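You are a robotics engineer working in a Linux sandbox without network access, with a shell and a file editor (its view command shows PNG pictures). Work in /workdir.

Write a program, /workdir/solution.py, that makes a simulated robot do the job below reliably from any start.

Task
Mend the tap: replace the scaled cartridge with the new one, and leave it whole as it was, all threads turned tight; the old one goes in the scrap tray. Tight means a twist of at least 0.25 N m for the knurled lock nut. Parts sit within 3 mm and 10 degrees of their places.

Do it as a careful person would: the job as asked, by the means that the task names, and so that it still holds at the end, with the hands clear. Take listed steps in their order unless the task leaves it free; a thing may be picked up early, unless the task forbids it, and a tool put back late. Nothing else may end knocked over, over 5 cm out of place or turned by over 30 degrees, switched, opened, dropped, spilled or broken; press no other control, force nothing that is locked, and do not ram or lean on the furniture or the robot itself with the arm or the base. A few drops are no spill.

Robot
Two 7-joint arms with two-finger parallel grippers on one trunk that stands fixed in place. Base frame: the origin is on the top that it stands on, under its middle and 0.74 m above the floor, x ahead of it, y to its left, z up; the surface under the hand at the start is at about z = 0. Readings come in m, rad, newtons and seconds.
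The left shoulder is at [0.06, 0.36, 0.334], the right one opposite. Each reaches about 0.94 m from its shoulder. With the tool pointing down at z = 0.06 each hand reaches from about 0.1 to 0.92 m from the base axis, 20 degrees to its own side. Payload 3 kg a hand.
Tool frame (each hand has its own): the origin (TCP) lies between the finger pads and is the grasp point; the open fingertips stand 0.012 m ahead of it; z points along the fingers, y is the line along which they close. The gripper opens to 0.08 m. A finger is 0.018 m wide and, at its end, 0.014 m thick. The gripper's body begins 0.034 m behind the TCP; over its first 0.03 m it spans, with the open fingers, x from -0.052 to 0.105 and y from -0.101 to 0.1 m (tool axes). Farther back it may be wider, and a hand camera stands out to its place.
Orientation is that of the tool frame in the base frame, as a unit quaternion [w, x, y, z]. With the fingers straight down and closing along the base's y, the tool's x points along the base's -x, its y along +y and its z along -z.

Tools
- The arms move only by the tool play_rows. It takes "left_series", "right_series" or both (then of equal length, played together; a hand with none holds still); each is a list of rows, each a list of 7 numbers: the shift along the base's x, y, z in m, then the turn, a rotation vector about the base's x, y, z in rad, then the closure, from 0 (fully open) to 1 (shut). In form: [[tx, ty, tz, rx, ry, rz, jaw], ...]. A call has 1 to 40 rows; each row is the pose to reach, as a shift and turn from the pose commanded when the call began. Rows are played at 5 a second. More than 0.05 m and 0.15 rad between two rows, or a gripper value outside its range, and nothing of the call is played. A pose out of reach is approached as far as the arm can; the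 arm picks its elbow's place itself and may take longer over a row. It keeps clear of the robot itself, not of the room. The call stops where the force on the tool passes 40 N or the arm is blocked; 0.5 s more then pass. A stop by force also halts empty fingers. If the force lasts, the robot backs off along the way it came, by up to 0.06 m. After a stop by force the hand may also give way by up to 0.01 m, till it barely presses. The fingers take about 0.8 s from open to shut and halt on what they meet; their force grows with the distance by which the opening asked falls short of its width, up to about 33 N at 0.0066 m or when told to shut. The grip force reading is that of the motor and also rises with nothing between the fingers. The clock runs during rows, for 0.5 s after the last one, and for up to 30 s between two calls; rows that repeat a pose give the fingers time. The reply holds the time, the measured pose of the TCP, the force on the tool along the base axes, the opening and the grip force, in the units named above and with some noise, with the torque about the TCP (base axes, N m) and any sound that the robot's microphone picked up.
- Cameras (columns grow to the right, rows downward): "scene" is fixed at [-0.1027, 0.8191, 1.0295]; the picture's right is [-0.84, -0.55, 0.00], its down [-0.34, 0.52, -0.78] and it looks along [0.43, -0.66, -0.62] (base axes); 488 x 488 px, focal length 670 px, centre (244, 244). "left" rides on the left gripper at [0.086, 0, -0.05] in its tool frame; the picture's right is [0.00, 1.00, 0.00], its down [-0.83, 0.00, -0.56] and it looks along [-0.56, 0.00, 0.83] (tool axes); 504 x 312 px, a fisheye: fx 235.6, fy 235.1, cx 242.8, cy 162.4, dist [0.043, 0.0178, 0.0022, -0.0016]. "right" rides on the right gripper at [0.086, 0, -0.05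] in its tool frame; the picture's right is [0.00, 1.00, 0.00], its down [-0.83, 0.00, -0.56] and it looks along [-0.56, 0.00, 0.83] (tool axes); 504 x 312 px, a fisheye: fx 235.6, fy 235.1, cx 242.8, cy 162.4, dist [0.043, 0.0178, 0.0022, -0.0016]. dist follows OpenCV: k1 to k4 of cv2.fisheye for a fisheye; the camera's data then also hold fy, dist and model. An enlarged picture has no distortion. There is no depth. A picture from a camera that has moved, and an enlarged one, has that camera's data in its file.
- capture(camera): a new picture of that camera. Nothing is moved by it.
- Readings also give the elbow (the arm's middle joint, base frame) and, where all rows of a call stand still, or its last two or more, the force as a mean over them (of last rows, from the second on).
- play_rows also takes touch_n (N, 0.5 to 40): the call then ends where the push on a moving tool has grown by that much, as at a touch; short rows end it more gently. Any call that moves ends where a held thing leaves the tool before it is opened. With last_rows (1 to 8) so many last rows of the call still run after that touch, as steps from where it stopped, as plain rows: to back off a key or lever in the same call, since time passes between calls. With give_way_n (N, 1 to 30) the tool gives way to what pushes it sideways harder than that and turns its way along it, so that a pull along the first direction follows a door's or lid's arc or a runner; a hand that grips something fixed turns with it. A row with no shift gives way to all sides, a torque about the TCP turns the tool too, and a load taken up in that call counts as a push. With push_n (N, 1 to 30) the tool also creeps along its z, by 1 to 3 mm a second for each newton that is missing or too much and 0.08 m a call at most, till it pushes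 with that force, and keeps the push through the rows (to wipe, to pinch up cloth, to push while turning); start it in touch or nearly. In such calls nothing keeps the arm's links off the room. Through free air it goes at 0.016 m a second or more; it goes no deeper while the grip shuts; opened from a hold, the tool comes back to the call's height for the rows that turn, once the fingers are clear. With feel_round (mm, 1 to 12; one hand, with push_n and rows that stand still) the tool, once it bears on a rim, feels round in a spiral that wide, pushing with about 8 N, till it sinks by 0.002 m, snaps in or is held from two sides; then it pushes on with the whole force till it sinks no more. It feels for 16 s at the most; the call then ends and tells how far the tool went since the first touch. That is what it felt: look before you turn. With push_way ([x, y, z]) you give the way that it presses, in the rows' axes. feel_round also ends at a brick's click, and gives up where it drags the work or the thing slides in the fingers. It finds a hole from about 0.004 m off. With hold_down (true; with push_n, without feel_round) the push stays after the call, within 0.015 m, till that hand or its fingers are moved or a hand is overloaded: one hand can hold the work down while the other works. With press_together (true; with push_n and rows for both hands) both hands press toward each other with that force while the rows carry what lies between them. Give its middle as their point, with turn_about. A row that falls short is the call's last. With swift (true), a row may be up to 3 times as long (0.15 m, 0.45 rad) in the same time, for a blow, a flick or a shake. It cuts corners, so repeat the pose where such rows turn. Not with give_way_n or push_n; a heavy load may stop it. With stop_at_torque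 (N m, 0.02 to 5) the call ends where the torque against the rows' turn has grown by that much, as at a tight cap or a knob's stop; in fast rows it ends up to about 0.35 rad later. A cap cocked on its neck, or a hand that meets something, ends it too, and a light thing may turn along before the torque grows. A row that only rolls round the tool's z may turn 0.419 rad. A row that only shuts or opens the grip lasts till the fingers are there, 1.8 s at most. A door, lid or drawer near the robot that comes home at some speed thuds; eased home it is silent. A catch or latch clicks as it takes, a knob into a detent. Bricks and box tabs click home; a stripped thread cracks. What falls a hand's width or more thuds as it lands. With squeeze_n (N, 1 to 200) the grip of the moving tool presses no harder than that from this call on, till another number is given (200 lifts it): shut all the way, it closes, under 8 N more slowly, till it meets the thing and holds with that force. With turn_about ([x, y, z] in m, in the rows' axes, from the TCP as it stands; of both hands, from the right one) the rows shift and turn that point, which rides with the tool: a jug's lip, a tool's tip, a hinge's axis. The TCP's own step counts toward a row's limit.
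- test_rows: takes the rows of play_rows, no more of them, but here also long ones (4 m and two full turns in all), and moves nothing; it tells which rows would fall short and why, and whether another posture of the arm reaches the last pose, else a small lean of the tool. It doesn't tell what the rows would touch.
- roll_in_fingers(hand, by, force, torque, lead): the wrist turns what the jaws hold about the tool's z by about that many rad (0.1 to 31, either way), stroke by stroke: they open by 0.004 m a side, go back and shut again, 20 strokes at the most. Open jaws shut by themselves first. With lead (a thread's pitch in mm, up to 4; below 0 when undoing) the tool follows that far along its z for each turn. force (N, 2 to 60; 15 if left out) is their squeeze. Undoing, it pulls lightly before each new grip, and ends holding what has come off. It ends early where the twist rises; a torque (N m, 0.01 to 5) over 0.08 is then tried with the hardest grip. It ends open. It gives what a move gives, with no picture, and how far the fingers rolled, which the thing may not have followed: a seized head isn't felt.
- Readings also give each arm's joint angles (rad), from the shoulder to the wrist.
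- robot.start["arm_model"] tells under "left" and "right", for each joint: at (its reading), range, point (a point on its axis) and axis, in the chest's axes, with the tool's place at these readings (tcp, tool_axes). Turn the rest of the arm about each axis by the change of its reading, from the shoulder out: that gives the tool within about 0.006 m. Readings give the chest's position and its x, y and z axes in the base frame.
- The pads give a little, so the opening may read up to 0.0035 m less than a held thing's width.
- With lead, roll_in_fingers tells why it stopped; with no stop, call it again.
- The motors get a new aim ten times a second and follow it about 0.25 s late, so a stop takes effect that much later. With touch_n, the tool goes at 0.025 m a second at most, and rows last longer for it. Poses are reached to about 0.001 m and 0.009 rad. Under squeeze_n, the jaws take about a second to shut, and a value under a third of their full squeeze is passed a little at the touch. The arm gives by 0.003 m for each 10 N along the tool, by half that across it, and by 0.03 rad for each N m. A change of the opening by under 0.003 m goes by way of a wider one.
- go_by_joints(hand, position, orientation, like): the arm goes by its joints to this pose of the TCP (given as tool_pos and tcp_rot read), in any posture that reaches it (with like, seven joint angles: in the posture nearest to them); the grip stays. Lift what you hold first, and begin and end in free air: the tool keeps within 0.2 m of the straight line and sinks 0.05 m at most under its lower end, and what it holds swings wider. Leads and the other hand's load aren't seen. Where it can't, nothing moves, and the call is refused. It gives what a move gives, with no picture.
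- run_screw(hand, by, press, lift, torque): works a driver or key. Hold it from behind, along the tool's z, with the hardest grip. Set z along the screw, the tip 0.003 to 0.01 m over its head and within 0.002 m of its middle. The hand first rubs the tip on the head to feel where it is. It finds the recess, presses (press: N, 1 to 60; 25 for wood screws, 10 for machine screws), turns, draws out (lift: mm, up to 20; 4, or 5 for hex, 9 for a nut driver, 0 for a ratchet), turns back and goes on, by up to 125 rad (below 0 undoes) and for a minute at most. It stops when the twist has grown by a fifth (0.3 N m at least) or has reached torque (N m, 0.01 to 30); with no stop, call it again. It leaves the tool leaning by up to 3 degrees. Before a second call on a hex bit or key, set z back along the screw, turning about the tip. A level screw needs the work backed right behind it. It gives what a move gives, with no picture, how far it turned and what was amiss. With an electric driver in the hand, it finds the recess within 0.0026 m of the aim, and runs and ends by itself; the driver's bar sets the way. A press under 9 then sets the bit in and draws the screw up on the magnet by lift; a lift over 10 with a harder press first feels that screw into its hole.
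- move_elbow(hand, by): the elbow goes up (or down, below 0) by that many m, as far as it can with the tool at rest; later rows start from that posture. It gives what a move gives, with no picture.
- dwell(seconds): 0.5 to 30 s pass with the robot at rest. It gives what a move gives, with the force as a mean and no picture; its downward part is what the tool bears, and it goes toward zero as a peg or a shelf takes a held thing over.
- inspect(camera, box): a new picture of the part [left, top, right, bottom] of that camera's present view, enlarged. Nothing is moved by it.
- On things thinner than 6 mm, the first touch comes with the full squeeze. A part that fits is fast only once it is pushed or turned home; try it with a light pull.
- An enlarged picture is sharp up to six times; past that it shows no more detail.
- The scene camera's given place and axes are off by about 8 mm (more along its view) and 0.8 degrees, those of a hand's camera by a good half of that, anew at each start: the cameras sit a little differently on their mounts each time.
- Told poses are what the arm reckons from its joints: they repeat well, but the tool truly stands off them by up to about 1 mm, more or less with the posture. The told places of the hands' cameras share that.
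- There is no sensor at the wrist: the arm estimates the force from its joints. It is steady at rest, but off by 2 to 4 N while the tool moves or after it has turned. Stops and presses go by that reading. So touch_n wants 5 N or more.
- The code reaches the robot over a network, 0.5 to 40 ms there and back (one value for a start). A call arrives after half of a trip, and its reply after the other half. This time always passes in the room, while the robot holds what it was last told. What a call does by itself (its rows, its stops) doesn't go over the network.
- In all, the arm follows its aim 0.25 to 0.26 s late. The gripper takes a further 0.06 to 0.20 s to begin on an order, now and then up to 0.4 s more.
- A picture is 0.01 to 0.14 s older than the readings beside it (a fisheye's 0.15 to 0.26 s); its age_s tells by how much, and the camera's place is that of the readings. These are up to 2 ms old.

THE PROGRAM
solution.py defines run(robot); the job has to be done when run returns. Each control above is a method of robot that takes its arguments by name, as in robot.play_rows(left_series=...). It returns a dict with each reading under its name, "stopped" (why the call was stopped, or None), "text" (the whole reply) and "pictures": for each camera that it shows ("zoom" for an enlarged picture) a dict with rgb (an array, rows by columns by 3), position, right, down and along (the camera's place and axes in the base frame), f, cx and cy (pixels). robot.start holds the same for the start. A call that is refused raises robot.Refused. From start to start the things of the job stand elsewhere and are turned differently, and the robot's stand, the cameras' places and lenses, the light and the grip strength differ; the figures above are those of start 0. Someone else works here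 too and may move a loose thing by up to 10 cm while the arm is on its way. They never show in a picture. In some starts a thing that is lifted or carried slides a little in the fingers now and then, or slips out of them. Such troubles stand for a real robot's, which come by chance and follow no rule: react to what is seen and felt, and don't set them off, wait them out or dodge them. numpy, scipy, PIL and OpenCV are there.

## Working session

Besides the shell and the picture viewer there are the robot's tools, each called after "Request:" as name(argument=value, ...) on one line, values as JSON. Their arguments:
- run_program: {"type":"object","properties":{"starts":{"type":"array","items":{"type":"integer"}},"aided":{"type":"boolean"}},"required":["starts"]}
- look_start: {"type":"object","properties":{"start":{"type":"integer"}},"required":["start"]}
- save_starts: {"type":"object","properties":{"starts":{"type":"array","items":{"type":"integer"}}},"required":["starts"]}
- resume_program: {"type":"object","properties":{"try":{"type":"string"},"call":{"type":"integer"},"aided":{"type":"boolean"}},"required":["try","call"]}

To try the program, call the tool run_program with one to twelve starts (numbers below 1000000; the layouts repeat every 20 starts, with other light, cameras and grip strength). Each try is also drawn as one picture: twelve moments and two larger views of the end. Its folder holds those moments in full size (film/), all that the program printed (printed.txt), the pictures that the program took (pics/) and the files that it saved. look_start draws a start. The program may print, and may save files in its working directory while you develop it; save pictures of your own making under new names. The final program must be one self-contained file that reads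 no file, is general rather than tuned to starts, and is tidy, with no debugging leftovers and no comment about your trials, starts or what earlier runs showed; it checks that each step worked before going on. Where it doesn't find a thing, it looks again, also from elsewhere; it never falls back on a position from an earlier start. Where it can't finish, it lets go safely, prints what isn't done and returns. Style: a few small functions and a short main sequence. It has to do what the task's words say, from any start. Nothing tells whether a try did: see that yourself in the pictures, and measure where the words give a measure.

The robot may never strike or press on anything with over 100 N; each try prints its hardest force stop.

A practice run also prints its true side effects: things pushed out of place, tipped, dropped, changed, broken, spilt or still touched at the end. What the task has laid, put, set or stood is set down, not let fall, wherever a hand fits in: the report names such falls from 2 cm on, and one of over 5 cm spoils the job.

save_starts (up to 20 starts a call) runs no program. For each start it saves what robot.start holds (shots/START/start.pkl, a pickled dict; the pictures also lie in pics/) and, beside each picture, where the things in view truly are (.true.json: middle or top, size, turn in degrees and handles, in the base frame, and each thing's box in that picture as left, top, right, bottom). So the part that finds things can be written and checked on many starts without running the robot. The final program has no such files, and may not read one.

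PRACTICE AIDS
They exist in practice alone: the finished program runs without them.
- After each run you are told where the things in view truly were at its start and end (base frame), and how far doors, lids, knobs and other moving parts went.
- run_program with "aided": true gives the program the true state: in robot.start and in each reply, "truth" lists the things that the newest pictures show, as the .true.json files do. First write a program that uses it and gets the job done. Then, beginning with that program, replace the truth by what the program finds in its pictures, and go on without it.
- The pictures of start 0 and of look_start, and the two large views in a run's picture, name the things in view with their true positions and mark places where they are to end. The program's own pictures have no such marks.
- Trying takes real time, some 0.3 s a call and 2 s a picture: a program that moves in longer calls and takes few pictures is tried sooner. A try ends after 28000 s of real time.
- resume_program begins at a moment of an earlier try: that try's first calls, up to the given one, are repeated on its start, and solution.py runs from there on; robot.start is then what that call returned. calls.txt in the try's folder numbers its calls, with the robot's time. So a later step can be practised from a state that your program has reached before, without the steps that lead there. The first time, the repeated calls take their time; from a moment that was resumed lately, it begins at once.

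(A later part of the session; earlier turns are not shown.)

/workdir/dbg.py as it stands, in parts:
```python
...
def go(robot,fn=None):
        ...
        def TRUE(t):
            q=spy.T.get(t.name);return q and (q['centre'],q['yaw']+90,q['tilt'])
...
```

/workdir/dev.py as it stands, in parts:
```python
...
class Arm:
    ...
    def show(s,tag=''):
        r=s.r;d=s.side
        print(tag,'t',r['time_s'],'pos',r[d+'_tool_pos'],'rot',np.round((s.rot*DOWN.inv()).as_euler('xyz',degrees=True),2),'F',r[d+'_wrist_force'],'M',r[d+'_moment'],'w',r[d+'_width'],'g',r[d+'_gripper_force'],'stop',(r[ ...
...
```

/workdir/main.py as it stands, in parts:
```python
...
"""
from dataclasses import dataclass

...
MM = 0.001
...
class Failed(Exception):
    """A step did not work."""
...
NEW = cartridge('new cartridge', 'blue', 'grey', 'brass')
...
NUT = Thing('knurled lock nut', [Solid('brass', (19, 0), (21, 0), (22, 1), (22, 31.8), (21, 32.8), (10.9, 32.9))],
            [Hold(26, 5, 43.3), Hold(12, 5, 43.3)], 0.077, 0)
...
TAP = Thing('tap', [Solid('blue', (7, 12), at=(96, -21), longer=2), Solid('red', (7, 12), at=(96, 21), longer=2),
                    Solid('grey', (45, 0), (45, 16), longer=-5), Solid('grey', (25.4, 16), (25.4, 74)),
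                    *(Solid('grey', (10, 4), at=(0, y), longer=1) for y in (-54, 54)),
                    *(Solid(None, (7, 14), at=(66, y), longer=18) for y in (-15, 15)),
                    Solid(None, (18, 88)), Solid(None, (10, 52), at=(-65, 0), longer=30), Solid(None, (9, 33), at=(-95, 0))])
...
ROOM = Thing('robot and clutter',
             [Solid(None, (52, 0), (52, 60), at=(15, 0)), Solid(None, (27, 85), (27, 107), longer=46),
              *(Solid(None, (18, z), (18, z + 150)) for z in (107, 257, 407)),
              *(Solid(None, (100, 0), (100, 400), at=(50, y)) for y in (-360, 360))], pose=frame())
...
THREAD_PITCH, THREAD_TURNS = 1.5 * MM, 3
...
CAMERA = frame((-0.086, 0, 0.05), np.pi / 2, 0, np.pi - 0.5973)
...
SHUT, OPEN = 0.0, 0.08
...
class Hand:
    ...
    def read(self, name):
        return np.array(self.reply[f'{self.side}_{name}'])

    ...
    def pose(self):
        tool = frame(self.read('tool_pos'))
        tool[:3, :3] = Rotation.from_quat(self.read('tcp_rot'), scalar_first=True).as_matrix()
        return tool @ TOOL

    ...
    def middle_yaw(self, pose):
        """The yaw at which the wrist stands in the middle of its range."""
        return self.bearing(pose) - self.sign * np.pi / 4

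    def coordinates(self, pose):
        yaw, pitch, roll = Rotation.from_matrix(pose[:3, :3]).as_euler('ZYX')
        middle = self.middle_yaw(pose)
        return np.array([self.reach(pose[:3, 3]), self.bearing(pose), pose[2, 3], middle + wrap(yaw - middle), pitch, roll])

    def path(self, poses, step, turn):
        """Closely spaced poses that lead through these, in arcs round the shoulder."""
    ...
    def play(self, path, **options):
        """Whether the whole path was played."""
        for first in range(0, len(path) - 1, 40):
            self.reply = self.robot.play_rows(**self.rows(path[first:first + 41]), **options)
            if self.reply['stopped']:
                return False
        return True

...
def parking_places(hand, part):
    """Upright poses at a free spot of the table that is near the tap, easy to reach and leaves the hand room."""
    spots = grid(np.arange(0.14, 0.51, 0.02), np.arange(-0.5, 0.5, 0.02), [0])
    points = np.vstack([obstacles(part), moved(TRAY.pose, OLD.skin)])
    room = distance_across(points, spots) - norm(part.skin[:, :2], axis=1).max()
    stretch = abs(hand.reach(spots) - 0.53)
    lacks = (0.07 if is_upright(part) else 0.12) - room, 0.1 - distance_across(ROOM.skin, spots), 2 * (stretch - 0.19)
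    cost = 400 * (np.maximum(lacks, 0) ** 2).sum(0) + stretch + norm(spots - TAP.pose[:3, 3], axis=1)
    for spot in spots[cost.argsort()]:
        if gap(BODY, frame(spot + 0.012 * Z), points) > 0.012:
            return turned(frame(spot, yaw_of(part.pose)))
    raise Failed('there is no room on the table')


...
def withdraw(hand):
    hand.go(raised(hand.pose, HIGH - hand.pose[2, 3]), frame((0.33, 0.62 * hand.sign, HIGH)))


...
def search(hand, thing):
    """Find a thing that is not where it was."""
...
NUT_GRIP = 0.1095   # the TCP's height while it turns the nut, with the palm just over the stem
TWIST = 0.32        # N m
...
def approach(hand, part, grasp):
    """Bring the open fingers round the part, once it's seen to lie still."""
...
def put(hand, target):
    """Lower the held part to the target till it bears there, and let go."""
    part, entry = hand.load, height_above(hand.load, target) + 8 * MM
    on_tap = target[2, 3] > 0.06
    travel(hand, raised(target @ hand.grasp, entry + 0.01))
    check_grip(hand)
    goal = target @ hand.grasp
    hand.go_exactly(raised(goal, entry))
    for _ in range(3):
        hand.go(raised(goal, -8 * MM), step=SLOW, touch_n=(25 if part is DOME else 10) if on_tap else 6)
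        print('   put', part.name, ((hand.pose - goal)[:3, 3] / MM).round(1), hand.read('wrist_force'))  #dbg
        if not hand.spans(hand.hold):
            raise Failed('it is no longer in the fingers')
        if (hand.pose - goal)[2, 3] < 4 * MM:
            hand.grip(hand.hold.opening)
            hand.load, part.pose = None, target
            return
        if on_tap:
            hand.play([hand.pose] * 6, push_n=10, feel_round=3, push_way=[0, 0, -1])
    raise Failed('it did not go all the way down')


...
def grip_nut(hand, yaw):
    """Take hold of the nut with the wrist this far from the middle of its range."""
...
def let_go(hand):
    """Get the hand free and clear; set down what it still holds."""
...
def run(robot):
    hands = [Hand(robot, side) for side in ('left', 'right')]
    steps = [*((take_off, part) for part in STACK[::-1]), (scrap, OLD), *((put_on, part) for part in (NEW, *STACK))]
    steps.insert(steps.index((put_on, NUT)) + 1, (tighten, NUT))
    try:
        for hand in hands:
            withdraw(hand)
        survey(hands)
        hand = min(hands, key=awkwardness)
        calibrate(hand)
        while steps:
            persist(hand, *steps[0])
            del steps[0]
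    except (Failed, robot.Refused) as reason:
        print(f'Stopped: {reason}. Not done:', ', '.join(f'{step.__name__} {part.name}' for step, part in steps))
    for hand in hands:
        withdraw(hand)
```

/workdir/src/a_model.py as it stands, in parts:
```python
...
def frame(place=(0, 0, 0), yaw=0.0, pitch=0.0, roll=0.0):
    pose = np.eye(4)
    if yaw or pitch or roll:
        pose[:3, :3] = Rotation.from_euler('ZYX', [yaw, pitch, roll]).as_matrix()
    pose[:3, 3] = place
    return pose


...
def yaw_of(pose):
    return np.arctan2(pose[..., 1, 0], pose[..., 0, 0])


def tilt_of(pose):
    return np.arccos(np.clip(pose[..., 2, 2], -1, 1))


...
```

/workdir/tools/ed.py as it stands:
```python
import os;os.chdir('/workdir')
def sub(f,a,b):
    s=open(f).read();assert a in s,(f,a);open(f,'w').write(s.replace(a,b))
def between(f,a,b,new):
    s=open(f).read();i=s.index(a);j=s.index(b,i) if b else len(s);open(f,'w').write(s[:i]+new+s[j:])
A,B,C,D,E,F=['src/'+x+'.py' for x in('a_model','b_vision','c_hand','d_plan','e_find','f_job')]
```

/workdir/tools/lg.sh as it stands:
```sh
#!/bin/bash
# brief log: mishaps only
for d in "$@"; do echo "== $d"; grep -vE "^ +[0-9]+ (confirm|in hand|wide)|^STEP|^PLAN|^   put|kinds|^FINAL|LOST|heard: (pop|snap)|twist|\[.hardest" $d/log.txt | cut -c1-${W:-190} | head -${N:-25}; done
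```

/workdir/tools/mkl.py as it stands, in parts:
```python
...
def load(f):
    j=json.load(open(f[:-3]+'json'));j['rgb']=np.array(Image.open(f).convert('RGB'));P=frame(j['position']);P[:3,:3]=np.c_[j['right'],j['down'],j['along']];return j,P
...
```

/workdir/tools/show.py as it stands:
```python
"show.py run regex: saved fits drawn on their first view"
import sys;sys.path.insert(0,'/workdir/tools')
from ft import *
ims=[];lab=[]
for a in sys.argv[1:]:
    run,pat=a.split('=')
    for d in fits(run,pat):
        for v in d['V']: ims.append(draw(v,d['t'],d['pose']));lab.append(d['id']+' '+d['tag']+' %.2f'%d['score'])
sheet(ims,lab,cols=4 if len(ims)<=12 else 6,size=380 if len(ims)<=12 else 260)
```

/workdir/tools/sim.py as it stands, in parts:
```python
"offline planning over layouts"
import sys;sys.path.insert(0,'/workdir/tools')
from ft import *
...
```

View /tmp/m.png

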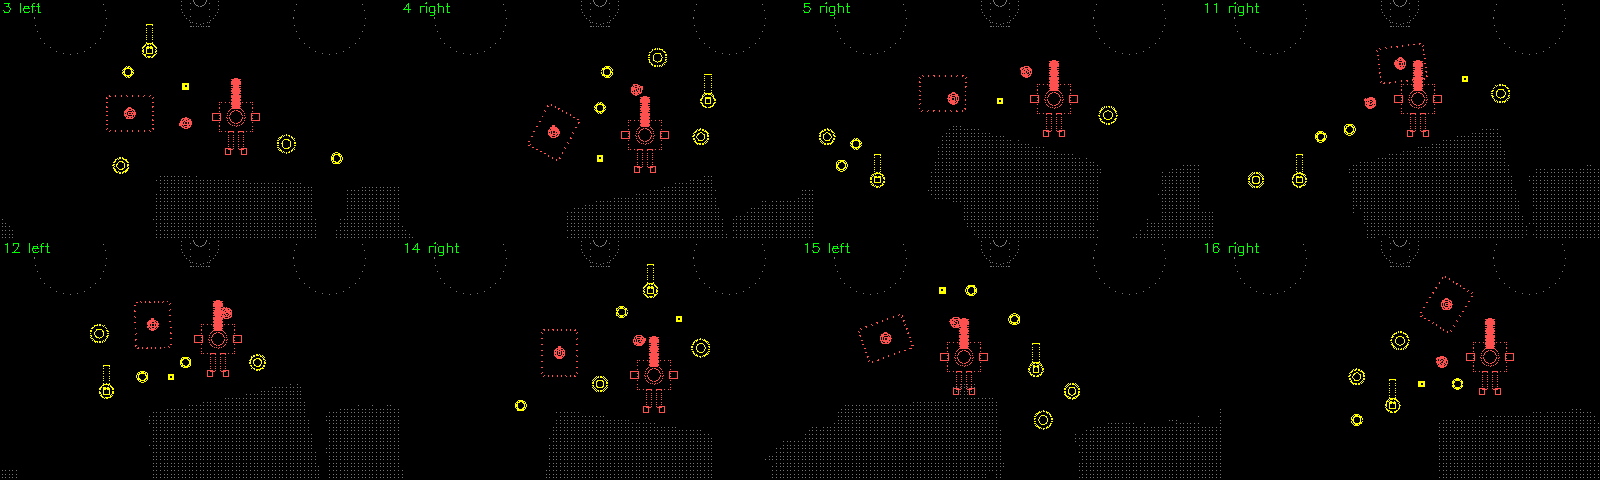

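```bash
cd /workdir && cat > /tmp/e8.py <<'E'
import sys;sys.path.insert(0,'/workdir/tools')
from ed import *
sub(D,'np.arange(-0.5, 0.5, 0.02), [0])','np.arange(-0.44, 0.45, 0.02), [0])')
sub(F,'''        if on_tap:
            hand.play([hand.pose] * 6, push_n=10, feel_round=3, push_way=[0, 0, -1])
''','''        if not on_tap:
            ROOM.skin = np.vstack([ROOM.skin, target[:3, 3]])
            raise Failed('something is in its way')
        hand.play([hand.pose] * 6, push_n=10, feel_round=3, push_way=[0, 0, -1])
''')
sub(F,'''in steps))
    for hand in hands:
        withdraw(hand)
''','''in steps))
    for hand in hands:
        with suppress(Failed):
            let_go(hand)
        withdraw(hand)
''')
sub(A,'from dataclasses','from contextlib import suppress\nfrom dataclasses')
E
python3 /tmp/e8.py; cat src/*.py > main.py
```

```text
(no output)
```

Request:
run_program(starts=[55,52,44,51,45,46,34,20], aided=true)

```text
start 55: the program ran to its end; ended at 897 s after 682 calls; force stops 0; side effects: none; picture: runs/027_start55/film.png
truly, at the start (base frame, m): new cartridge middle [0.229, -0.123, 0.037], turned -17.0 degrees; tap lever middle [0.299, -0.1, 0.14], turned -90.0 degrees; dome cover middle [0.325, -0.1, 0.1], turned -90.0 degrees; scrap top [0.269, -0.325, 0.004], turned -70.0 degrees; leaflet middle [0.548, -0.223, 0.133], turned -86.0 degrees; scrap tray middle [0.269, -0.325, 0.015], turned -70.0 degrees
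truly, at the end (base frame, m): tap lever middle [0.299, -0.1, 0.141], turned -90.0 degrees; dome cover middle [0.325, -0.1, 0.1], turned -90.0 degrees; scaled cartridge middle [0.267, -0.324, 0.041], turned -150.0 degrees; scrap top [0.269, -0.325, 0.004], turned -70.0 degrees; tool box lid middle [0.614, 0.42, 0.167], turned to -0.0 degrees (shut 0.0, open 105.0)
truly, parts that move: tool box lid turns from 0 (shut) to 105 (open) degrees: -0 at the start, -0 to -0 on the way, -0 at the end

start 52: the program ran to its end; ended at 1320 s after 951 calls; force stops 24, the hardest at 51 N; side effects: none; picture: runs/027_start52/film.png
truly, at the start (base frame, m): new cartridge middle [0.21, 0.083, 0.037], turned -148.0 degrees; tap lever middle [0.249, 0.05, 0.14], turned -90.0 degrees; dome cover middle [0.275, 0.05, 0.1], turned -90.0 degrees; scrap top [0.243, -0.123, 0.004], turned -177.0 degrees; tool box lid middle [0.564, 0.57, 0.167], turned to -0.0 degrees (shut 0.0, open 105.0); leaflet middle [0.534, 0.092, 0.133], turned -78.0 degrees; tool box middle [0.565, 0.57, 0.062], turned -87.0 degrees
truly, at the end (base frame, m): new cartridge middle [0.274, 0.05, 0.102], turned -90.0 degrees; tap lever middle [0.249, 0.05, 0.14], turned -90.0 degrees; dome cover middle [0.275, 0.05, 0.1], turned -90.0 degrees; scaled cartridge middle [0.243, -0.122, 0.041], turned -90.0 degrees; scrap top [0.243, -0.123, 0.004], turned -177.0 degrees; tool box lid middle [0.564, 0.57, 0.167], turned to -0.0 degrees (shut 0.0, open 105.0); tool box middle [0.565, 0.57, 0.062], turned -87.0 degrees
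truly, parts that move: tool box lid turns from 0 (shut) to 105 (open) degrees: -0 at the start, -0 to -0 on the way, -0 at the end

start 44: the program ran to its end; ended at 880 s after 618 calls; force stops 0; side effects: none; picture: runs/027_start44/film.png
truly, at the start (base frame, m): new cartridge middle [0.249, 0.078, 0.037], turned 5.0 degrees; tap lever middle [0.349, 0.1, 0.14], turned -90.0 degrees; dome cover middle [0.375, 0.1, 0.1], turned -90.0 degrees; scrap top [0.367, -0.142, 0.004], turned 153.0 degrees; leaflet middle [0.631, 0.128, 0.133], turned -76.0 degrees; scrap tray middle [0.367, -0.142, 0.015], turned 153.0 degrees; tool box lid middle [0.664, 0.62, 0.167], turned to -0.0 degrees (shut 0.0, open 105.0)
truly, at the end (base frame, m): new cartridge middle [0.373, 0.1, 0.102], turned -90.0 degrees; tap lever middle [0.35, 0.1, 0.141], turned -90.0 degrees; dome cover middle [0.375, 0.1, 0.1], turned -90.0 degrees; scaled cartridge middle [0.365, -0.141, 0.041], turned -90.0 degrees; scrap top [0.367, -0.142, 0.004], turned 153.0 degrees; tool box lid middle [0.664, 0.62, 0.167], turned to -0.0 degrees (shut 0.0, open 105.0)
truly, parts that move: tool box lid turns from 0 (shut) to 105 (open) degrees: -0 at the start, -0 to -0 on the way, -0 at the end

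start 51: the program ran to its end; ended at 902 s after 645 calls; force stops 0; side effects: none; picture: runs/027_start51/film.png
truly, at the start (base frame, m): new cartridge middle [0.288, -0.081, 0.037], turned -49.0 degrees; tap lever middle [0.249, 0.05, 0.14], turned -90.0 degrees; dome cover middle [0.275, 0.05, 0.1], turned -90.0 degrees; scrap top [0.179, 0.006, 0.004], turned 97.0 degrees; tool box lid middle [0.564, 0.57, 0.167], turned to -0.0 degrees (shut 0.0, open 105.0); leaflet middle [0.504, 0.086, 0.133], turned -75.0 degrees; tool box middle [0.565, 0.57, 0.062], turned -87.0 degrees
truly, at the end (base frame, m): new cartridge middle [0.274, 0.05, 0.102], turned -90.0 degrees; tap lever middle [0.249, 0.05, 0.14], turned -90.0 degrees; dome cover middle [0.275, 0.05, 0.1], turned -90.0 degrees; scaled cartridge middle [0.178, 0.0, 0.041], turned -90.0 degrees; scrap top [0.179, 0.006, 0.004], turned 97.0 degrees; tool box lid middle [0.564, 0.57, 0.167], turned to -0.0 degrees (shut 0.0, open 105.0); tool box middle [0.565, 0.57, 0.062], turned -87.0 degrees
truly, parts that move: tool box lid turns from 0 (shut) to 105 (open) degrees: -0 at the start, -0 to -0 on the way, -0 at the end

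start 45: the program ran to its end; ended at 947 s after 642 calls; force stops 0; side effects: none; picture: runs/027_start45/film.png
truly, at the start (base frame, m): new cartridge middle [0.199, 0.069, 0.037], turned -115.0 degrees; tap lever middle [0.249, 0.15, 0.14], turned -90.0 degrees; dome cover middle [0.275, 0.15, 0.1], turned -90.0 degrees; scrap top [0.265, -0.15, 0.004], turned -90.0 degrees; tool box lid middle [0.564, 0.67, 0.167], turned to -0.0 degrees (shut 0.0, open 105.0); leaflet middle [0.501, 0.046, 0.133], turned -105.0 degrees; tool box middle [0.565, 0.67, 0.062], turned -87.0 degrees
truly, at the end (base frame, m): new cartridge middle [0.273, 0.15, 0.102], turned -90.0 degrees; tap lever middle [0.248, 0.151, 0.139], turned -90.0 degrees; dome cover middle [0.275, 0.15, 0.1], turned -90.0 degrees; scaled cartridge middle [0.271, -0.126, 0.041], turned -90.0 degrees; scrap top [0.265, -0.15, 0.004], turned -90.0 degrees; tool box lid middle [0.564, 0.67, 0.167], turned to -0.0 degrees (shut 0.0, open 105.0); tool box middle [0.565, 0.67, 0.062], turned -87.0 degrees
truly, parts that move: tool box lid turns from 0 (shut) to 105 (open) degrees: -0 at the start, -0 to -0 on the way, -0 at the end

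start 46: the program ran to its end; ended at 963 s after 649 calls; force stops 0; side effects: none; picture: runs/027_start46/film.png
truly, at the start (base frame, m): new cartridge middle [0.082, 0.037, 0.037], turned -24.0 degrees; tap lever middle [0.299, 0.2, 0.14], turned -90.0 degrees; dome cover middle [0.325, 0.2, 0.1], turned -90.0 degrees; scrap top [0.315, -0.1, 0.004], turned -90.0 degrees; leaflet middle [0.6, 0.277, 0.133], turned -85.0 degrees; scrap tray middle [0.315, -0.1, 0.015], turned -90.0 degrees; tool box lid middle [0.614, 0.72, 0.167], turned to -0.0 degrees (shut 0.0, open 105.0)
truly, at the end (base frame, m): new cartridge middle [0.324, 0.2, 0.102], turned -90.0 degrees; tap lever middle [0.299, 0.2, 0.139], turned -90.0 degrees; dome cover middle [0.325, 0.2, 0.1], turned -91.0 degrees; scaled cartridge middle [0.313, -0.1, 0.041], turned -90.0 degrees; scrap top [0.315, -0.1, 0.004], turned -90.0 degrees; tool box lid middle [0.614, 0.72, 0.167], turned to -0.0 degrees (shut 0.0, open 105.0)
truly, parts that move: tool box lid turns from 0 (shut) to 105 (open) degrees: -0 at the start, -0 to -0 on the way, -0 at the end

start 34: the program ran to its end; ended at 928 s after 659 calls; force stops 0; side effects: none; picture: runs/027_start34/film.png
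truly, at the start (base frame, m): new cartridge middle [0.272, 0.109, 0.037], turned 78.0 degrees; tap lever middle [0.349, 0.15, 0.14], turned -90.0 degrees; dome cover middle [0.375, 0.15, 0.1], turned -90.0 degrees; scrap top [0.309, -0.113, 0.004], turned 0.0 degrees; leaflet middle [0.594, 0.08, 0.133], turned -99.0 degrees; tool box lid middle [0.664, 0.67, 0.167], turned to -0.0 degrees (shut 0.0, open 105.0); tool box middle [0.665, 0.67, 0.062], turned -87.0 degrees
truly, at the end (base frame, m): new cartridge middle [0.374, 0.15, 0.102], turned -90.0 degrees; tap lever middle [0.349, 0.151, 0.14], turned -90.0 degrees; dome cover middle [0.374, 0.151, 0.1], turned -90.0 degrees; scaled cartridge middle [0.308, -0.113, 0.041], turned -91.0 degrees; scrap top [0.309, -0.113, 0.004], turned 0.0 degrees; tool box lid middle [0.664, 0.67, 0.167], turned to -0.0 degrees (shut 0.0, open 105.0)
truly, parts that move: tool box lid turns from 0 (shut) to 105 (open) degrees: -0 at the start, -0 to -0 on the way, -0 at the end

start 20: the program ran to its end; ended at 865 s after 609 calls; force stops 0; side effects: none; picture: runs/027_start20/film.png
truly, at the start (base frame, m): new cartridge middle [0.208, -0.03, 0.037], turned -42.0 degrees; tap lever middle [0.299, 0.05, 0.14], turned -90.0 degrees; dome cover middle [0.325, 0.05, 0.1], turned -90.0 degrees; scrap top [0.186, -0.169, 0.004], turned -23.0 degrees; leaflet middle [0.559, -0.004, 0.133], turned -92.0 degrees; tool box lid middle [0.614, 0.57, 0.167], turned to -0.0 degrees (shut 0.0, open 105.0)
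truly, at the end (base frame, m): new cartridge middle [0.324, 0.05, 0.102], turned -89.0 degrees; tap lever middle [0.299, 0.05, 0.139], turned -91.0 degrees; dome cover middle [0.325, 0.05, 0.1], turned -90.0 degrees; scaled cartridge middle [0.183, -0.169, 0.041], turned -89.0 degrees; scrap top [0.186, -0.169, 0.004], turned -23.0 degrees; tool box lid middle [0.614, 0.57, 0.167], turned to -0.0 degrees (shut 0.0, open 105.0)
truly, parts that move: tool box lid turns from 0 (shut) to 105 (open) degrees: -0 at the start, -0 to -0 on the way, -0 at the end
```

```bash
cd /workdir; sed -i 's/|twist|/|twist|tap lever in hand|/' tools/lg.sh; W=170 N=14 tools/lg.sh runs/027_start*; grep FINAL runs/027_start55/log.txt | cut -c1-600
```

```text
== runs/027_start20
CAL [ 0.3249  0.0499  0.0005 -0.0045 -0.003  -0.0013 -0.0051  0.0054  0.0062 -0.001 ] [0.07 0.09 0.16 0.2  0.11 0.17 0.03 0.08 0.16 0.29]
TIME 725 {'play_rows': (365, 423), 'dwell': (81, 47), 'inspect': (147, 128), 'test_rows': (14, 10), 'roll_in_fingers': (2, 20)}
== runs/027_start34
CAL [ 0.3747  0.1501  0.0001 -0.0026  0.003   0.0002  0.0002 -0.0064  0.0032 -0.001 ] [0.05 0.05 0.26 0.21 0.2  0.2  0.11 0.13 0.17 0.16]
   !! 258 ['right hand out of reach, approached as far as the arm can: row 5 (row 5: the arm would meet the other arm; short by 0.038 m and 0.0 rad)']
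thrust ring: it is not where it was
   ** 386 521.2 thrust ring MOVED [0.441, -0.22, 0.004] -90.0 -> [0.379, -0.262, 0.004] -93.0 tilt 0
   !! 427 ['right hand out of reach, approached as far as the arm can: row 7 (row 7: the arm would meet the other arm; short by 0.013 m and 0.035 rad)']
   !! 430 ['right hand out of reach, approached as far as the arm can: row 1 (row 1: the arm would meet the other arm; short by 0.009 m and 0.0 rad)']
   !! 431 ['right hand out of reach, approached as far as the arm can: row 1 (row 1: the arm would meet the other arm; short by 0.01 m and 0.0 rad)']
   !! 432 ['right hand out of reach, approached as far as the arm can: row 1 (row 1: the arm would meet the other arm; short by 0.01 m and 0.0 rad)']
knurled lock nut: the hand did not get to its place
   !! 451 ["right hand would fall short: row 3, 4 (row 3: the arm would meet the robot's body; short by 0.07 m and 0.0 rad; another posture of the arm reaches the last po
TIME 768 {'play_rows': (379, 427), 'dwell': (92, 52), 'inspect': (168, 146), 'test_rows': (18, 14), 'roll_in_fingers': (2, 21)}
== runs/027_start44
CAL [ 0.3746  0.0996 -0.0004 -0.0025  0.0011  0.004  -0.005   0.0075  0.0045  0.0015] [0.02 0.08 0.22 0.41 0.16 0.03 0.13 0.13 0.06 0.14]
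TIME 726 {'play_rows': (368, 413), 'dwell': (84, 48), 'inspect': (150, 138), 'test_rows': (14, 10), 'roll_in_fingers': (2, 18)}
== runs/027_start45
CAL [ 0.275   0.15    0.0002 -0.0017  0.0034 -0.004   0.0038 -0.01   -0.0036 -0.0025] [0.02 0.19 0.11 0.22 0.14 0.12 0.09 0.21 0.1  0.19]
TIME 776 {'play_rows': (380, 455), 'dwell': (90, 54), 'inspect': (156, 143), 'test_rows': (14, 11), 'roll_in_fingers': (2, 17)}
== runs/027_start46
CAL [ 0.3251  0.2    -0.0002 -0.0021  0.0002  0.0011  0.0016 -0.0013 -0.0131  0.0033] [0.14 0.3  0.18 0.22 0.03 0.21 0.1  0.1  0.04 0.15]
   !! 148 ['right hand out of reach, approached as far as the arm can: row 5 (row 5: the arm would meet the other arm; short by 0.033 m and 0.0 rad)']
   !! 155 ['right hand out of reach, approached as far as the arm can: row 1 (row 1: the arm would meet the other arm; short by 0.033 m and 0.0 rad)']
new cartridge: it is not where it was
   !! 563 ['right hand out of reach, approached as far as the arm can: row 8 (row 8: the arm would meet the other arm; short by 0.01 m and 0.017 rad)']
TIME 817 {'play_rows': (378, 451), 'dwell': (90, 55), 'inspect': (163, 146), 'test_rows': (16, 17), 'roll_in_fingers': (2, 20)}
== runs/027_start51
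CAL [ 0.2749  0.0499 -0.      0.0017  0.0002 -0.0049  0.0077 -0.0031  0.004   0.0028] [0.1  0.11 0.16 0.19 0.2  0.31 0.18 0.12 0.12 0.11]
   !! 89 ['right hand out of reach, approached as far as the arm can: row 5 (row 5: the arm would meet the other arm; short by 0.011 m and 0.0 rad)']
   !! 584 ['the right tool went since the first touch: [0.0001, -0.0003, -0.0163]', 'stopped in row 5 (right hand): it sank and bears again, or is held from two sides; th
   !! 596 ['right hand out of reach, approached as far as the arm can: row 8 (row 8: the arm would meet the other arm; short by 0.028 m and 0.0 rad)']
   !! 599 ['right hand out of reach, approached as far as the arm can: row 1 (row 1: the arm would meet the other arm; short by 0.01 m and 0.0 rad)']
   !! 600 ['right hand out of reach, approached as far as the arm can: row 1 (row 1: the arm would meet the other arm; short by 0.01 m and 0.0 rad)']
   !! 601 ['right hand out of reach, approached as far as the arm can: row 1 (row 1: the arm would meet the other arm; short by 0.01 m and 0.0 rad)']
tap lever: the hand did not get to its place
   !! 636 ['the right tool went since the first touch: [0.0019, -0.0013, -0.0139]', 'stopped in row 5 (right hand): it sank and bears again, or is held from two sides; th
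TIME 754 {'play_rows': (380, 432), 'dwell': (91, 58), 'inspect': (157, 141), 'test_rows': (15, 13), 'roll_in_fingers': (2, 17)}
== runs/027_start52
CAL [ 0.2748  0.0502  0.     -0.0025 -0.0005  0.0025 -0.0092 -0.0048 -0.0015 -0.0008] [0.11 0.13 0.17 0.25 0.2  0.21 0.32 0.07 0.03 0.11]
   !! 120 ['left hand would fall short: row 4, 5 (row 4: the arm would meet the other arm; short by 0.034 m and 0.0 rad; another posture of the arm reaches the last pose)
   !! 121 ['left hand would fall short: row 4, 5 (row 4: the arm would meet the other arm; short by 0.034 m and 0.0 rad; another posture of the arm reaches the last pose)
   !! 122 ['left hand would fall short: row 4, 5 (row 4: the arm would meet the other arm; short by 0.034 m and 0.0 rad; another posture of the arm reaches the last pose)
   !! 123 ['left hand would fall short: row 5, 6 (row 5: the arm would meet the other arm; short by 0.034 m and 0.0 rad; another posture of the arm reaches the last pose)
   !! 285 ['stopped in row 1 (left hand): the held thing left the tool; the commanded pose is now the measured one']
thrust ring: it is no longer in the fingers
   ~~ 331 443.7 scaled cartridge in hand [ 2.1 -0.4 31.5  0.5  0. ] -> [ 0.8 -0.3 36.6  0.5  0. ] at [0.274, 0.05, 0.133]
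   !! 476 ['stopped in row 16 (left hand): the force on the tool passed its limit at 40 N (the readings are from after the stop); the commanded pose is now the measured o
knurled lock nut: stopped in row 16 (left hand): the force on the tool passed its limit at 40 N (the readings are from after the stop); the commanded pose is now the meas
   !! 511 ['fingers rolled: 3.002', 'strokes: 3']
   !! 518 ['stopped: the force on the tool passed its limit at 40 N (the readings are from after the stop); the commanded pose is now the measured one', 'fingers rolled: 
   !! 525 ['stopped: the force on the tool passed its limit at 51 N (the readings are from after the stop); the commanded pose is now the measured one', 'fingers rolled: 
   !! 532 ['stopped: the force on the tool passed its limit at 40 N (the readings are from after the stop); the commanded pose is now the measured one', 'fingers rolled: 
== runs/027_start55
CAL [ 0.3242 -0.0999 -0.0001 -0.0032 -0.0039 -0.0027 -0.0058  0.0027 -0.0054 -0.0024] [0.02 0.26 0.22 0.11 0.1  0.21 0.06 0.22 0.23 0.29]
   !! 118 ['left hand out of reach, approached as far as the arm can: row 4 (row 4: the arm would meet the other arm; short by 0.036 m and 0.0 rad)']
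   !! 304 ['left hand would fall short: row 4, 5 (row 4: the arm would meet the other arm; short by 0.012 m and 0.0 rad; no clear posture reaches the last pose from here;
   !! 305 ['left hand would fall short: row 5 (row 5: the arm would meet the other arm; short by 0.09 m and 0.0 rad; another posture of the arm reaches the last pose)']
   !! 306 ['left hand would fall short: row 4, 5 (row 4: the arm would meet the other arm; short by 0.024 m and 0.052 rad; no clear posture reaches the last pose from her
   !! 578 ['left hand out of reach, approached as far as the arm can: row 7 (row 7: the arm would meet the other arm; short by 0.034 m and 0.105 rad)']
   !! 581 ['left hand out of reach, approached as far as the arm can: row 1 (row 1: the arm would meet the other arm; short by 0.007 m and 0.0 rad)']
   !! 582 ['left hand out of reach, approached as far as the arm can: row 1 (row 1: the arm would meet the other arm; short by 0.01 m and 0.0 rad)']
   !! 583 ['left hand out of reach, approached as far as the arm can: row 1 (row 1: the arm would meet the other arm; short by 0.01 m and 0.0 rad)']
stem adapter: the hand did not get to its place
   !! 596 ['left hand out of reach, approached as far as the arm can: row 2 (row 2: the arm would meet the other arm; short by 0.011 m and 0.0 rad)']
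   !! 599 ['left hand would fall short: row 1, 2, 3, 4, 5, 6, 7, 8 (row 1: the arm would meet the other arm; short by 0.011 m and 0.646 rad; another posture of the arm re
   !! 600 ['left hand would fall short: row 1, 2, 3, 4, 5, 6, 7, 8, 9, 10, 11, 12, 13 (row 1: the arm would meet the other arm; short by 0.007 m and 0.663 rad; another po
   !! 601 ['left hand would fall short: row 1, 2, 3, 4, 5, 6, 7, 8, 9, 10, 11, 12 (row 1: the arm would meet the other arm; short by 0.007 m and 0.663 rad; another postur
FINAL {'new cartridge': ([0.323, -0.1, 0.102], -90.0, 0), 'tap lever': ([0.299, -0.1, 0.141], -90.0, 1), 'dome cover': ([0.325, -0.1, 0.1], -90.0, 0), 'leaflet': ([0.548, -0.223, 0.133], -86.0, 0), 'scrap tray': ([0.269, -0.325, 0.015], -70.0, 0), 'heat limit ring': ([0.325, -0.1, 0.114], -90.0, 0), 'stem adapter': ([0.324, -0.1, 0.132], -90.0, 0), 'scaled cartridge': ([0.267, -0.324, 0.041], -150.0, 0), 'knurled lock nut': ([0.325, -0.1, 0.093], -104.0, 0), 'thrust ring': ([0.325, -0.101, 0.102], -90.0, 0)}
```

```bash
cd /workdir && grep -A200 "STEP put_on knurled" runs/027_start52/log.txt | grep -v "confirm [tdshn]" | sed 's/(the readings.*measured one//' | head -44 | cut -c1-170; grep -A400 "STEP put_on knurled" runs/027_start52/log.txt | grep -E "^knurled|heard|STEP" | cut -c1-100; grep twist runs/027_start52/log.txt | grep -v '!!' | awk '{print $5}' | tr '\n' ' '; for s in 20 34 44 45 46 51 55; do grep twist runs/027_start$s/log.txt | grep -v '!!' | awk '{print $5}' | tr '\n' ' '; echo -n '| '; done
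```

```text
STEP put_on knurled lock nut 411 547.2
  416 confirm knurled lock nut 0.51 shift [0.5 0.1 0. ] yaw 0.0 tilt 0.0 | err [ 0.7 -0.6 -0.5] yaw 8 tilt 0
PLAN knurled lock nut 26 [ 0.341  0.159  0.031 -0.002  0.     0.   ] [ 0.275  0.05   0.112 -0.002  0.     0.   ] room 6.4 cost 0.05
  424 confirm knurled lock nut 0.44 shift [-0.6  0.4  0. ] yaw 0.0 tilt 0.0 | err [ 0.1 -0.3 -0.5] yaw 8 tilt 0
  436 in hand knurled lock nut 0.44 shift [-0.5 -0.   0.5] yaw 0.1 tilt 0.2 | err [-0.9  0.4 -0.2] yaw 8 tilt 0
   put knurled lock nut [ 0.1 -0.1 -0.7] [-1.6 -1.7 -3.2]
  444 confirm knurled lock nut 0.34 shift [-0.2  0.1  0. ] yaw 0.0 tilt 0.0 | err [-0.4  0.2 -0. ] yaw 10 tilt 0
STEP tighten knurled lock nut 444 591.0
  455 confirm knurled lock nut 0.34 shift [0.2 0.1 0. ] yaw 0.0 tilt 0.0 | err [-0.2  0.3 -0. ] yaw 10 tilt 0
   !! 476 ['stopped in row 16 (left hand): the force on the tool passed its limit at 40 N ']
knurled lock nut: stopped in row 16 (left hand): the force on the tool passed its limit at 40 N 
STEP tighten knurled lock nut 476 631.0
   kinds [0.29 0.   0.36]  496 examine knurled lock nut 0.36 shift [-0.1 -0.1 -1.7] yaw -0.0 tilt 0.4 | err [-0.2  0.1  0.2] yaw 73 tilt 0
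  499 confirm knurled lock nut 0.34 shift [-0.2 -0.2  0. ] yaw 0.0 tilt 0.4 | err [-0.4 -0.1  0.2] yaw 73 tilt 0
   !! 511 ['fingers rolled: 3.002', 'strokes: 3']
   ** 511 689.4 knurled lock nut LOST [0.275, 0.05, 0.096] -163.0 -> [0.275, 0.05, 0.095] 39.0 tilt 0
   twist ([0.275, 0.05, 0.095], 129.0, 0)
   !! 518 ['stopped: the force on the tool passed its limit at 40 N ', 'fingers rolled: 0.925', 'strokes: 2']
   twist ([0.275, 0.05, 0.095], 56.0, 0)
   !! 525 ['stopped: the force on the tool passed its limit at 51 N ', 'fingers rolled: 0.82', 'strokes: 3']
   twist ([0.275, 0.05, 0.095], 3.0, 0)
   !! 532 ['stopped: the force on the tool passed its limit at 40 N ', 'fingers rolled: 1.117', 'strokes: 2']
   twist ([0.275, 0.05, 0.095], -64.0, 0)
   !! 539 ['stopped: the force on the tool passed its limit at 40 N ', 'fingers rolled: 0.0', 'strokes: 0']
   twist ([0.275, 0.05, 0.095], -62.0, 0)
   !! 546 ['stopped: the force on the tool passed its limit at 40 N ', 'fingers rolled: 0.628', 'strokes: 2']
   ~~ 546 742.4 knurled lock nut in hand [ -0.6  -0.1  14.5 -47.6   0. ] -> [ -1.7  -0.1  16.6 -48.    0. ] at [0.275, 0.05, 0.094]
   twist ([0.275, 0.05, 0.094], 261.0, 0)
  550 confirm knurled lock nut 0.30 shift [ 0.3 -0.4  0. ] yaw 0.0 tilt 0.0 | err [ 0.1 -0.3 -0.5] yaw 99 tilt 0
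knurled lock nut: it did not get tight
STEP tighten knurled lock nut 550 747.2
   kinds [0.32 0.08 0.35]  568 examine knurled lock nut 0.35 shift [-0.5  0.2  1.2] yaw -104.3 tilt 0.4 | err [-0.2 -0.   0.7] yaw -5 tilt 0
  571 confirm knurled lock nut 0.37 shift [-0.3  0.2  0. ] yaw 0.0 tilt 0.4 | err [-0.5  0.1  0.7] yaw -5 tilt 0
   !! 584 ['stopped: the force on the tool passed its limit at 40 N ', 'fingers rolled: 2.339', 'strokes: 4']
   twist ([0.275, 0.05, 0.094], 107.0, 0)
   !! 591 ['stopped: the force on the tool passed its limit at 40 N ', 'fingers rolled: 2.182', 'strokes: 3']
   ** 591 829.5 knurled lock nut LOST [0.275, 0.05, 0.094] 17.0 -> [0.275, 0.05, 0.093] -107.0 tilt 0
   twist ([0.275, 0.05, 0.093], -17.0, 0)
   !! 598 ['fingers rolled: 0.279', 'strokes: 3', 'stopped: the twist at the wrist rose to the torque asked for']
   twist ([0.275, 0.05, 0.093], -17.0, 0)
   !! 605 ['stopped: the force on the tool passed its limit at 40 N ', 'fingers rolled: 0.367', 'strokes: 1']
   twist ([0.275, 0.05, 0.093], -20.0, 0)
   !! 612 ['stopped: the force on the tool passed its limit at 40 N ', 'fingers rolled: 0.0', 'strokes: 0']
   twist ([0.275, 0.05, 0.093], -20.0, 0)
STEP put_on knurled lock nut 411 547.2
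STEP tighten knurled lock nut 444 591.0
knurled lock nut: stopped in row 16 (left hand): the force on the tool passed its limit at 40 N (the
STEP tighten knurled lock nut 476 631.0
knurled lock nut: it did not get tight
STEP tighten knurled lock nut 550 747.2
knurled lock nut: it did not get tight
STEP tighten knurled lock nut 632 909.4
knurled lock nut: it did not get tight
STEP tighten knurled lock nut 706 984.3
knurled lock nut: it did not get tight
STEP tighten knurled lock nut 782 1080.4
STEP put_on heat limit ring 828 1149.9
STEP put_on dome cover 859 1194.9
   !! 887 ['heard: snap']
STEP put_on stem adapter 891 1239.6
STEP put_on tap lever 921 1275.1
129.0, 56.0, 3.0, -64.0, -62.0, 261.0, 107.0, -17.0, -17.0, -20.0, -20.0, -21.0, -17.0, -17.0, -17.0, -17.0, -17.0, -17.0, -18.0, -18.0, -22.0, -23.0, -23.0, -23.0, -23.0, -23.0, -23.0, -24.0, -24.0, -11.0, -14.0, | 241.0, 240.0, | -4.0, -10.0, | -11.0, -9.0, | -10.0, -14.0, | -12.0, -15.0, | -12.0, -14.0, | 
```

```bash
cd /workdir && for s in 34 51 55; do grep -B8 "did not get to its place" runs/027_start$s/log.txt | grep PLAN | cut -c1-150; done; grep -B5 -A3 "first touch" runs/027_start51/log.txt | grep -vE "STEP|confirm scrap" | cut -c1-170; grep -A8 "STEP put_on new" runs/027_start46/log.txt >/dev/null; grep -E "PLAN new|confirm new|in hand new|put new" runs/027_start{46,55,52}/log.txt | grep -A3 PLAN | cut -c18-200
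```

```text
PLAN knurled lock nut 26 [ 0.22   0.24   0.031 -0.003  0.     0.   ] [ 0.375  0.15   0.112 -0.003  0.     0.   ] room 6.3 cost 0.05
PLAN tap lever 11 [0.24  0.24  0.014 0.004 0.    0.   ] [0.275 0.05  0.143 0.002 0.    0.   ] room 7.1 cost 0.03
PLAN stem adapter 14 [ 0.14  -0.161  0.019 -0.004  0.     0.   ] [ 0.324 -0.1    0.14  -0.003  0.     0.   ] room 2.6 cost 0.40
  563 confirm tap lever 0.46 shift [ 0.  -0.2  0. ] yaw 0.4 tilt 0.0 | err [-1.3  0.2  0.3] yaw 0 tilt 0
PLAN stem adapter 14 [ 0.359 -0.139  0.019  0.024  0.     0.   ] [0.275 0.05  0.14  0.002 0.    0.   ] room 2.6 cost 0.40
  567 confirm stem adapter 0.46 shift [ 0.6 -0.5  0. ] yaw -1.6 tilt 0.0 | err [ 0.5  0.4 -0.1] yaw -0 tilt 0
  579 in hand stem adapter 0.41 shift [ 1.  -0.  -0.5] yaw -0.4 tilt 0.5 | err [ 1.3 -0.1 -1.2] yaw -0 tilt 0
   put stem adapter [ 0.2  0.5 16.2] [ 0.5 -0.3  2.5]
   !! 584 ['the right tool went since the first touch: [0.0001, -0.0003, -0.0163]', 'stopped in row 5 (right hand): it sank and bears again, or is held from two sides; th
   put stem adapter [ 0.4  0.2 -0. ] [ 0.4 -1.1  2.7]
  589 confirm stem adapter 0.44 shift [0.1 0.3 0. ] yaw 0.4 tilt 0.0 | err [ 0.   0.2 -0.1] yaw 1 tilt 0
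--
   kinds [0.52 0.23 0.44]  615 examine tap lever 0.52 shift [ 0.   0.2 -0. ] yaw 0.3 tilt 0.0 | err [-0.9  0.1  0.3] yaw 0 tilt 0
PLAN tap lever 11 [ 0.24   0.24   0.014 -0.517  0.     0.   ] [ 0.275  0.05   0.143 -0.522  0.     0.   ] room 7.2 cost 0.10
  619 confirm tap lever 0.43 shift [0.3 0.3 0. ] yaw 0.1 tilt 0.0 | err [-0.6  0.4  0.3] yaw 1 tilt 0
  631 in hand tap lever 0.40 shift [ 2.4 -1.9 -0.6] yaw 0.2 tilt 1.1 | err [ 2.4 -1.5 -1.3] yaw 0 tilt 0
   put tap lever [-0.   0.6 13.4] [-0.8 -1.   1.5]
   !! 636 ['the right tool went since the first touch: [0.0019, -0.0013, -0.0139]', 'stopped in row 5 (right hand): it sank and bears again, or is held from two sides; th
   put tap lever [ 2.  -0.4 -0.7] [ 1.1 -0.2 -0.4]
  641 confirm tap lever 0.44 shift [-0.5  0.8  0. ] yaw 0.1 tilt 0.0 | err [-0.6  0.6  0.7] yaw 0 tilt 1
TIME 754 {'play_rows': (380, 432), 'dwell': (91, 58), 'inspect': (157, 141), 'test_rows': (15, 13), 'roll_in_fingers': (2, 17)}
log.txt:PLAN new cartridge 69 [0.082 0.038 0.077 1.106 0.    0.   ] [ 0.325  0.2    0.143 -0.002  0.     0.   ] room 3.3 cost 2.17
log.txt:  348 confirm new cartridge 0.02 shift [ 2.4 -7.6 -0. ] yaw -4.6 tilt 0.0 | err [ 2.1 -7.5 -0.7] yaw -7 tilt 0
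log.txt:PLAN new cartridge 69 [0.083 0.038 0.077 4.263 0.    0.   ] [0.325 0.2   0.143 3.14  0.    0.   ] room 3.4 cost 2.29
log.txt:  374 confirm new cartridge 0.41 shift [-0.   0.3  0. ] yaw 0.9 tilt 0.0 | err [ 0.5  0.  -0.7] yaw -1 tilt 0
log.txt:  385 in hand new cartridge 0.37 shift [ 0.1 -0.7 -0. ] yaw 1.9 tilt 0.9 | err [ 0.1  0.2 -0.8] yaw 2 tilt 1
log.txt:   put new cartridge [ 0.1  0.7 -0.2] [-1.4 -1.1  1.1]

log.txt:PLAN new cartridge 65 [ 0.227 -0.125  0.068 -1.897  0.     0.   ] [ 0.32  -0.1    0.134 -3.145  0.     0.   ] room 2.4 cost 1.20
log.txt:  348 confirm new cartridge 0.25 shift [0.9 0.5 0. ] yaw 0.4 tilt 0.0 | err [-0.4  0.6 -0.7] yaw -1 tilt 0
log.txt:  360 in hand new cartridge 0.41 shift [-0.1 -0.2 -1. ] yaw 0.1 tilt 1.3 | err [-1.3  0.4 -1.1] yaw -0 tilt 0
log.txt:   put new cartridge [-0.8  0.1  0.1] [-0.5 -0.4  2.8]

log.txt:PLAN new cartridge 65 [ 0.211  0.082  0.068 -1.004  0.     0.   ] [ 0.275  0.05   0.134 -0.002  0.     0.   ] room 0.8 cost 1.51
log.txt:  357 confirm new cartridge 0.39 shift [-0.   0.1  0. ] yaw -0.1 tilt 0.0 | err [ 0.1  0.5 -0.7] yaw 0 tilt 0
log.txt:  369 in hand new cartridge 0.37 shift [-1.1 -0.2  0.2] yaw 0.3 tilt 0.4 | err [ 0.2  0.1 -0.1] yaw 0 tilt 0
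log.txt:   put new cartridge [ 0.1 -0.1 -0.1] [-1.   1.4  0.6]
```

```bash
cd /workdir && sed -n '455,480p' runs/027_start52/calls.txt | tr '\n' ';'; python3 - <<'E'
import pickle,glob,numpy as np
np.set_printoptions(suppress=True,precision=3,linewidth=250)
for run in sorted(glob.glob('/workdir/runs/027_start*')):
    out=[]
    for f in sorted(glob.glob(run+'/fit_*.pkl')):
        d=pickle.load(open(f,'rb'));r=d['read'];s='left' if abs(r['left_tool_pos'][1])<.55 else 'right'
        if d['tag']=='in hand' and 'nut' in d['name']: out+=[r[s+'_gripper_force'],r[s+'_width'],np.array(r[s+'_joint angles']).round(1)]
    print(run[-2:],s,*out)
E
cat > tools/res.py <<'E'
"resume helper: rebuild state from a fit pickle"
import pickle,glob,re,numpy as np
def state(M,robot,run,call,side):
    run='/workdir/runs/'+run
    f=[f for f in sorted(glob.glob(run+'/fit_*.pkl')) if int(f[-8:-4])<=call][-1];d=pickle.load(open(f,'rb'))
    for t in M.THINGS: t.pose=d['poses'][t.name];t.seen=True
    M.ROOM.skin=d['room'].astype(float)
    hand=M.Hand(robot,side);x=np.array(re.search(r'CAL \[(.*?)\]',open(run+'/log.txt').read()).group(1).split(),float)
    hand.camera=M.CAMERA@M.frame(x[4:7],*x[7:]);hand.white=d['views'][0][2];hand.opening=float(hand.read('width'))
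    return hand
E
cat > solution.py <<'E'
import sys; sys.path[:0]=['/workdir','/workdir/tools']
import dbg,res,numpy as np
def exp(M,robot):
    hand=res.state(M,robot,'027_start52',455,'left');globals().update({k:v for k,v in vars(M).items() if k!='run' and k[0]!='_'})
    def show(t): print(t,((hand.pose-TAP.pose)[:3,3]*1000).round(1),'yaw %.0f'%np.degrees(hand.coordinates(hand.pose)[3]),'tilt %.1f'%np.degrees(tilt_of(hand.pose)),'F',hand.read('wrist_force'),'M',hand.read('moment'),hand.read('width'),hand.read('gripper_force'),hand.read('joint angles').round(2),TRUE(NUT),TRUE(NEW))
    hand.opening=OPEN
    approach(hand, NUT, frame((NUT_GRIP - NUT.pose[2, 3]) * Z, -yaw_of(NUT.pose)))
    turns=-2.75;strokes=4
    for k in range(4):
        grip_nut(hand,-np.pi*turns/strokes);show('grip')
        place = TAP.pose[:3, 3] + (NUT_GRIP + THREAD_PITCH * turns / strokes) * Z
        ok=hand.go(frame(place, hand.middle_yaw(TAP.pose) + np.pi * turns / strokes), turn=0.22, swift=True);show('end %s'%ok)
    for k in range(6):
        grip_nut(hand,1.5);show('grip')
        hand.reply = hand.robot.roll_in_fingers(hand=hand.side, by=3, force=25, torque=TWIST, lead=THREAD_PITCH / MM);show('roll')
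def run(robot): dbg.go(robot,exp)
E
```

```text
455 600.7 s inspect;456 601.6 s play_rows;457 602.3 s play_rows;458 603.0 s play_rows;459 606.3 s play_rows;460 607.0 s play_rows;461 607.7 s play_rows;462 608.4 s play_rows;463 609.4 s play_rows;464 610.3 s play_rows;465 611.0 s play_rows;466 611.7 s play_rows;467 612.4 s play_rows;468 613.8 s play_rows;469 618.3 s play_rows;470 620.1 s play_rows;471 623.6 s play_rows;472 624.3 s play_rows;473 625.0 s play_rows;474 625.7 s play_rows;475 627.4 s play_rows;476 631.0 s play_rows;477 632.0 s dwell;478 633.4 s play_rows;479 635.3 s play_rows;480 642.1 s play_rows;20 left 36.0 0.0437 [ 0.9  0.9  0.3  1.5 -0.4  0.8  1.4] 36.1 0.0437 [ 0.3 -0.2  0.6  2.7  0.2  0.6  0.7]
34 right 35.6 0.0437 [ 0.9  0.7  0.4  1.9 -0.5  0.6  1.6] 34.6 0.0433 [ 0.7  0.3  0.3  2.  -0.1  0.8  1.1]
44 right 38.1 0.0437 [ 0.6  0.2  0.4  2.8 -0.6  0.2  1.6] 38.0 0.0437 [ 0.5  0.2  0.4  2.2 -0.1  0.7  1.1]
45 right 30.1 0.0437 [ 0.1  0.2 -0.2  2.9  0.3  0.1 -0.4] 30.1 0.0437 [ 0.8  0.2  0.4  2.2 -0.1  0.7  1.3]
46 right 40.7 0.0437 [ 0.5  0.5  0.2  2.3 -0.3  0.4  0.9] 41.4 0.0437 [-1.2 -0.6  2.3  1.9  0.5  0.9  0.8]
51 right 36.3 0.0437 [ 0.8  1.   0.6  1.4 -0.7  0.9  1.6] 36.0 0.0437 [ 0.1 -0.   0.9  2.5  0.   0.6  1.1]
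52 left 30.7 0.0433 [-0.6  0.4  0.9  2.8 -1.1  0.3  1.4] 31.4 0.0433 [-0.2 -0.6  1.2  2.7  0.8  0.9  0.4]
55 left 34.7 0.0437 [ 0.4  0.2  0.   2.8 -0.   0.1  0.5] 34.6 0.0437 [-0.8 -0.6  1.8  2.2  0.7  0.9  0.6]
```

Request:
resume_program(try="027_start52", call=454, aided=true)

```text
start 52: the program ran to its end; ended at 601 s after 0 calls; force stops 0; side effects: none; picture: runs/028_start52/film.png
truly, at the start (base frame, m): new cartridge middle [0.21, 0.083, 0.037], turned -148.0 degrees; tap lever middle [0.249, 0.05, 0.14], turned -90.0 degrees; dome cover middle [0.275, 0.05, 0.1], turned -90.0 degrees; scrap top [0.243, -0.123, 0.004], turned -177.0 degrees; tool box lid middle [0.564, 0.57, 0.167], turned to -0.0 degrees (shut 0.0, open 105.0); leaflet middle [0.534, 0.092, 0.133], turned -78.0 degrees; tool box middle [0.565, 0.57, 0.062], turned -87.0 degrees
truly, at the end (base frame, m): new cartridge middle [0.274, 0.05, 0.103], turned -90.0 degrees; heat limit ring middle [0.381, -0.16, 0.005], turned -90.0 degrees; stem adapter middle [0.38, -0.08, 0.011], turned -90.0 degrees; tap lever middle [0.394, -0.26, 0.012], turned -90.0 degrees; knurled lock nut middle [0.275, 0.05, 0.098], turned -100.0 degrees; dome cover middle [0.26, -0.26, 0.026], turned -90.0 degrees; scaled cartridge middle [0.243, -0.122, 0.041], turned -90.0 degrees; scrap top [0.243, -0.123, 0.004], turned -177.0 degrees; scrap tray middle [0.243, -0.123, 0.015], turned -177.0 degrees; leaflet middle [0.534, 0.092, 0.133], turned -78.0 degrees
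truly, parts that move: tool box lid turns from 0 (shut) to 105 (open) degrees: -0 at the start, -0 to -0 on the way, -0 at the end
```

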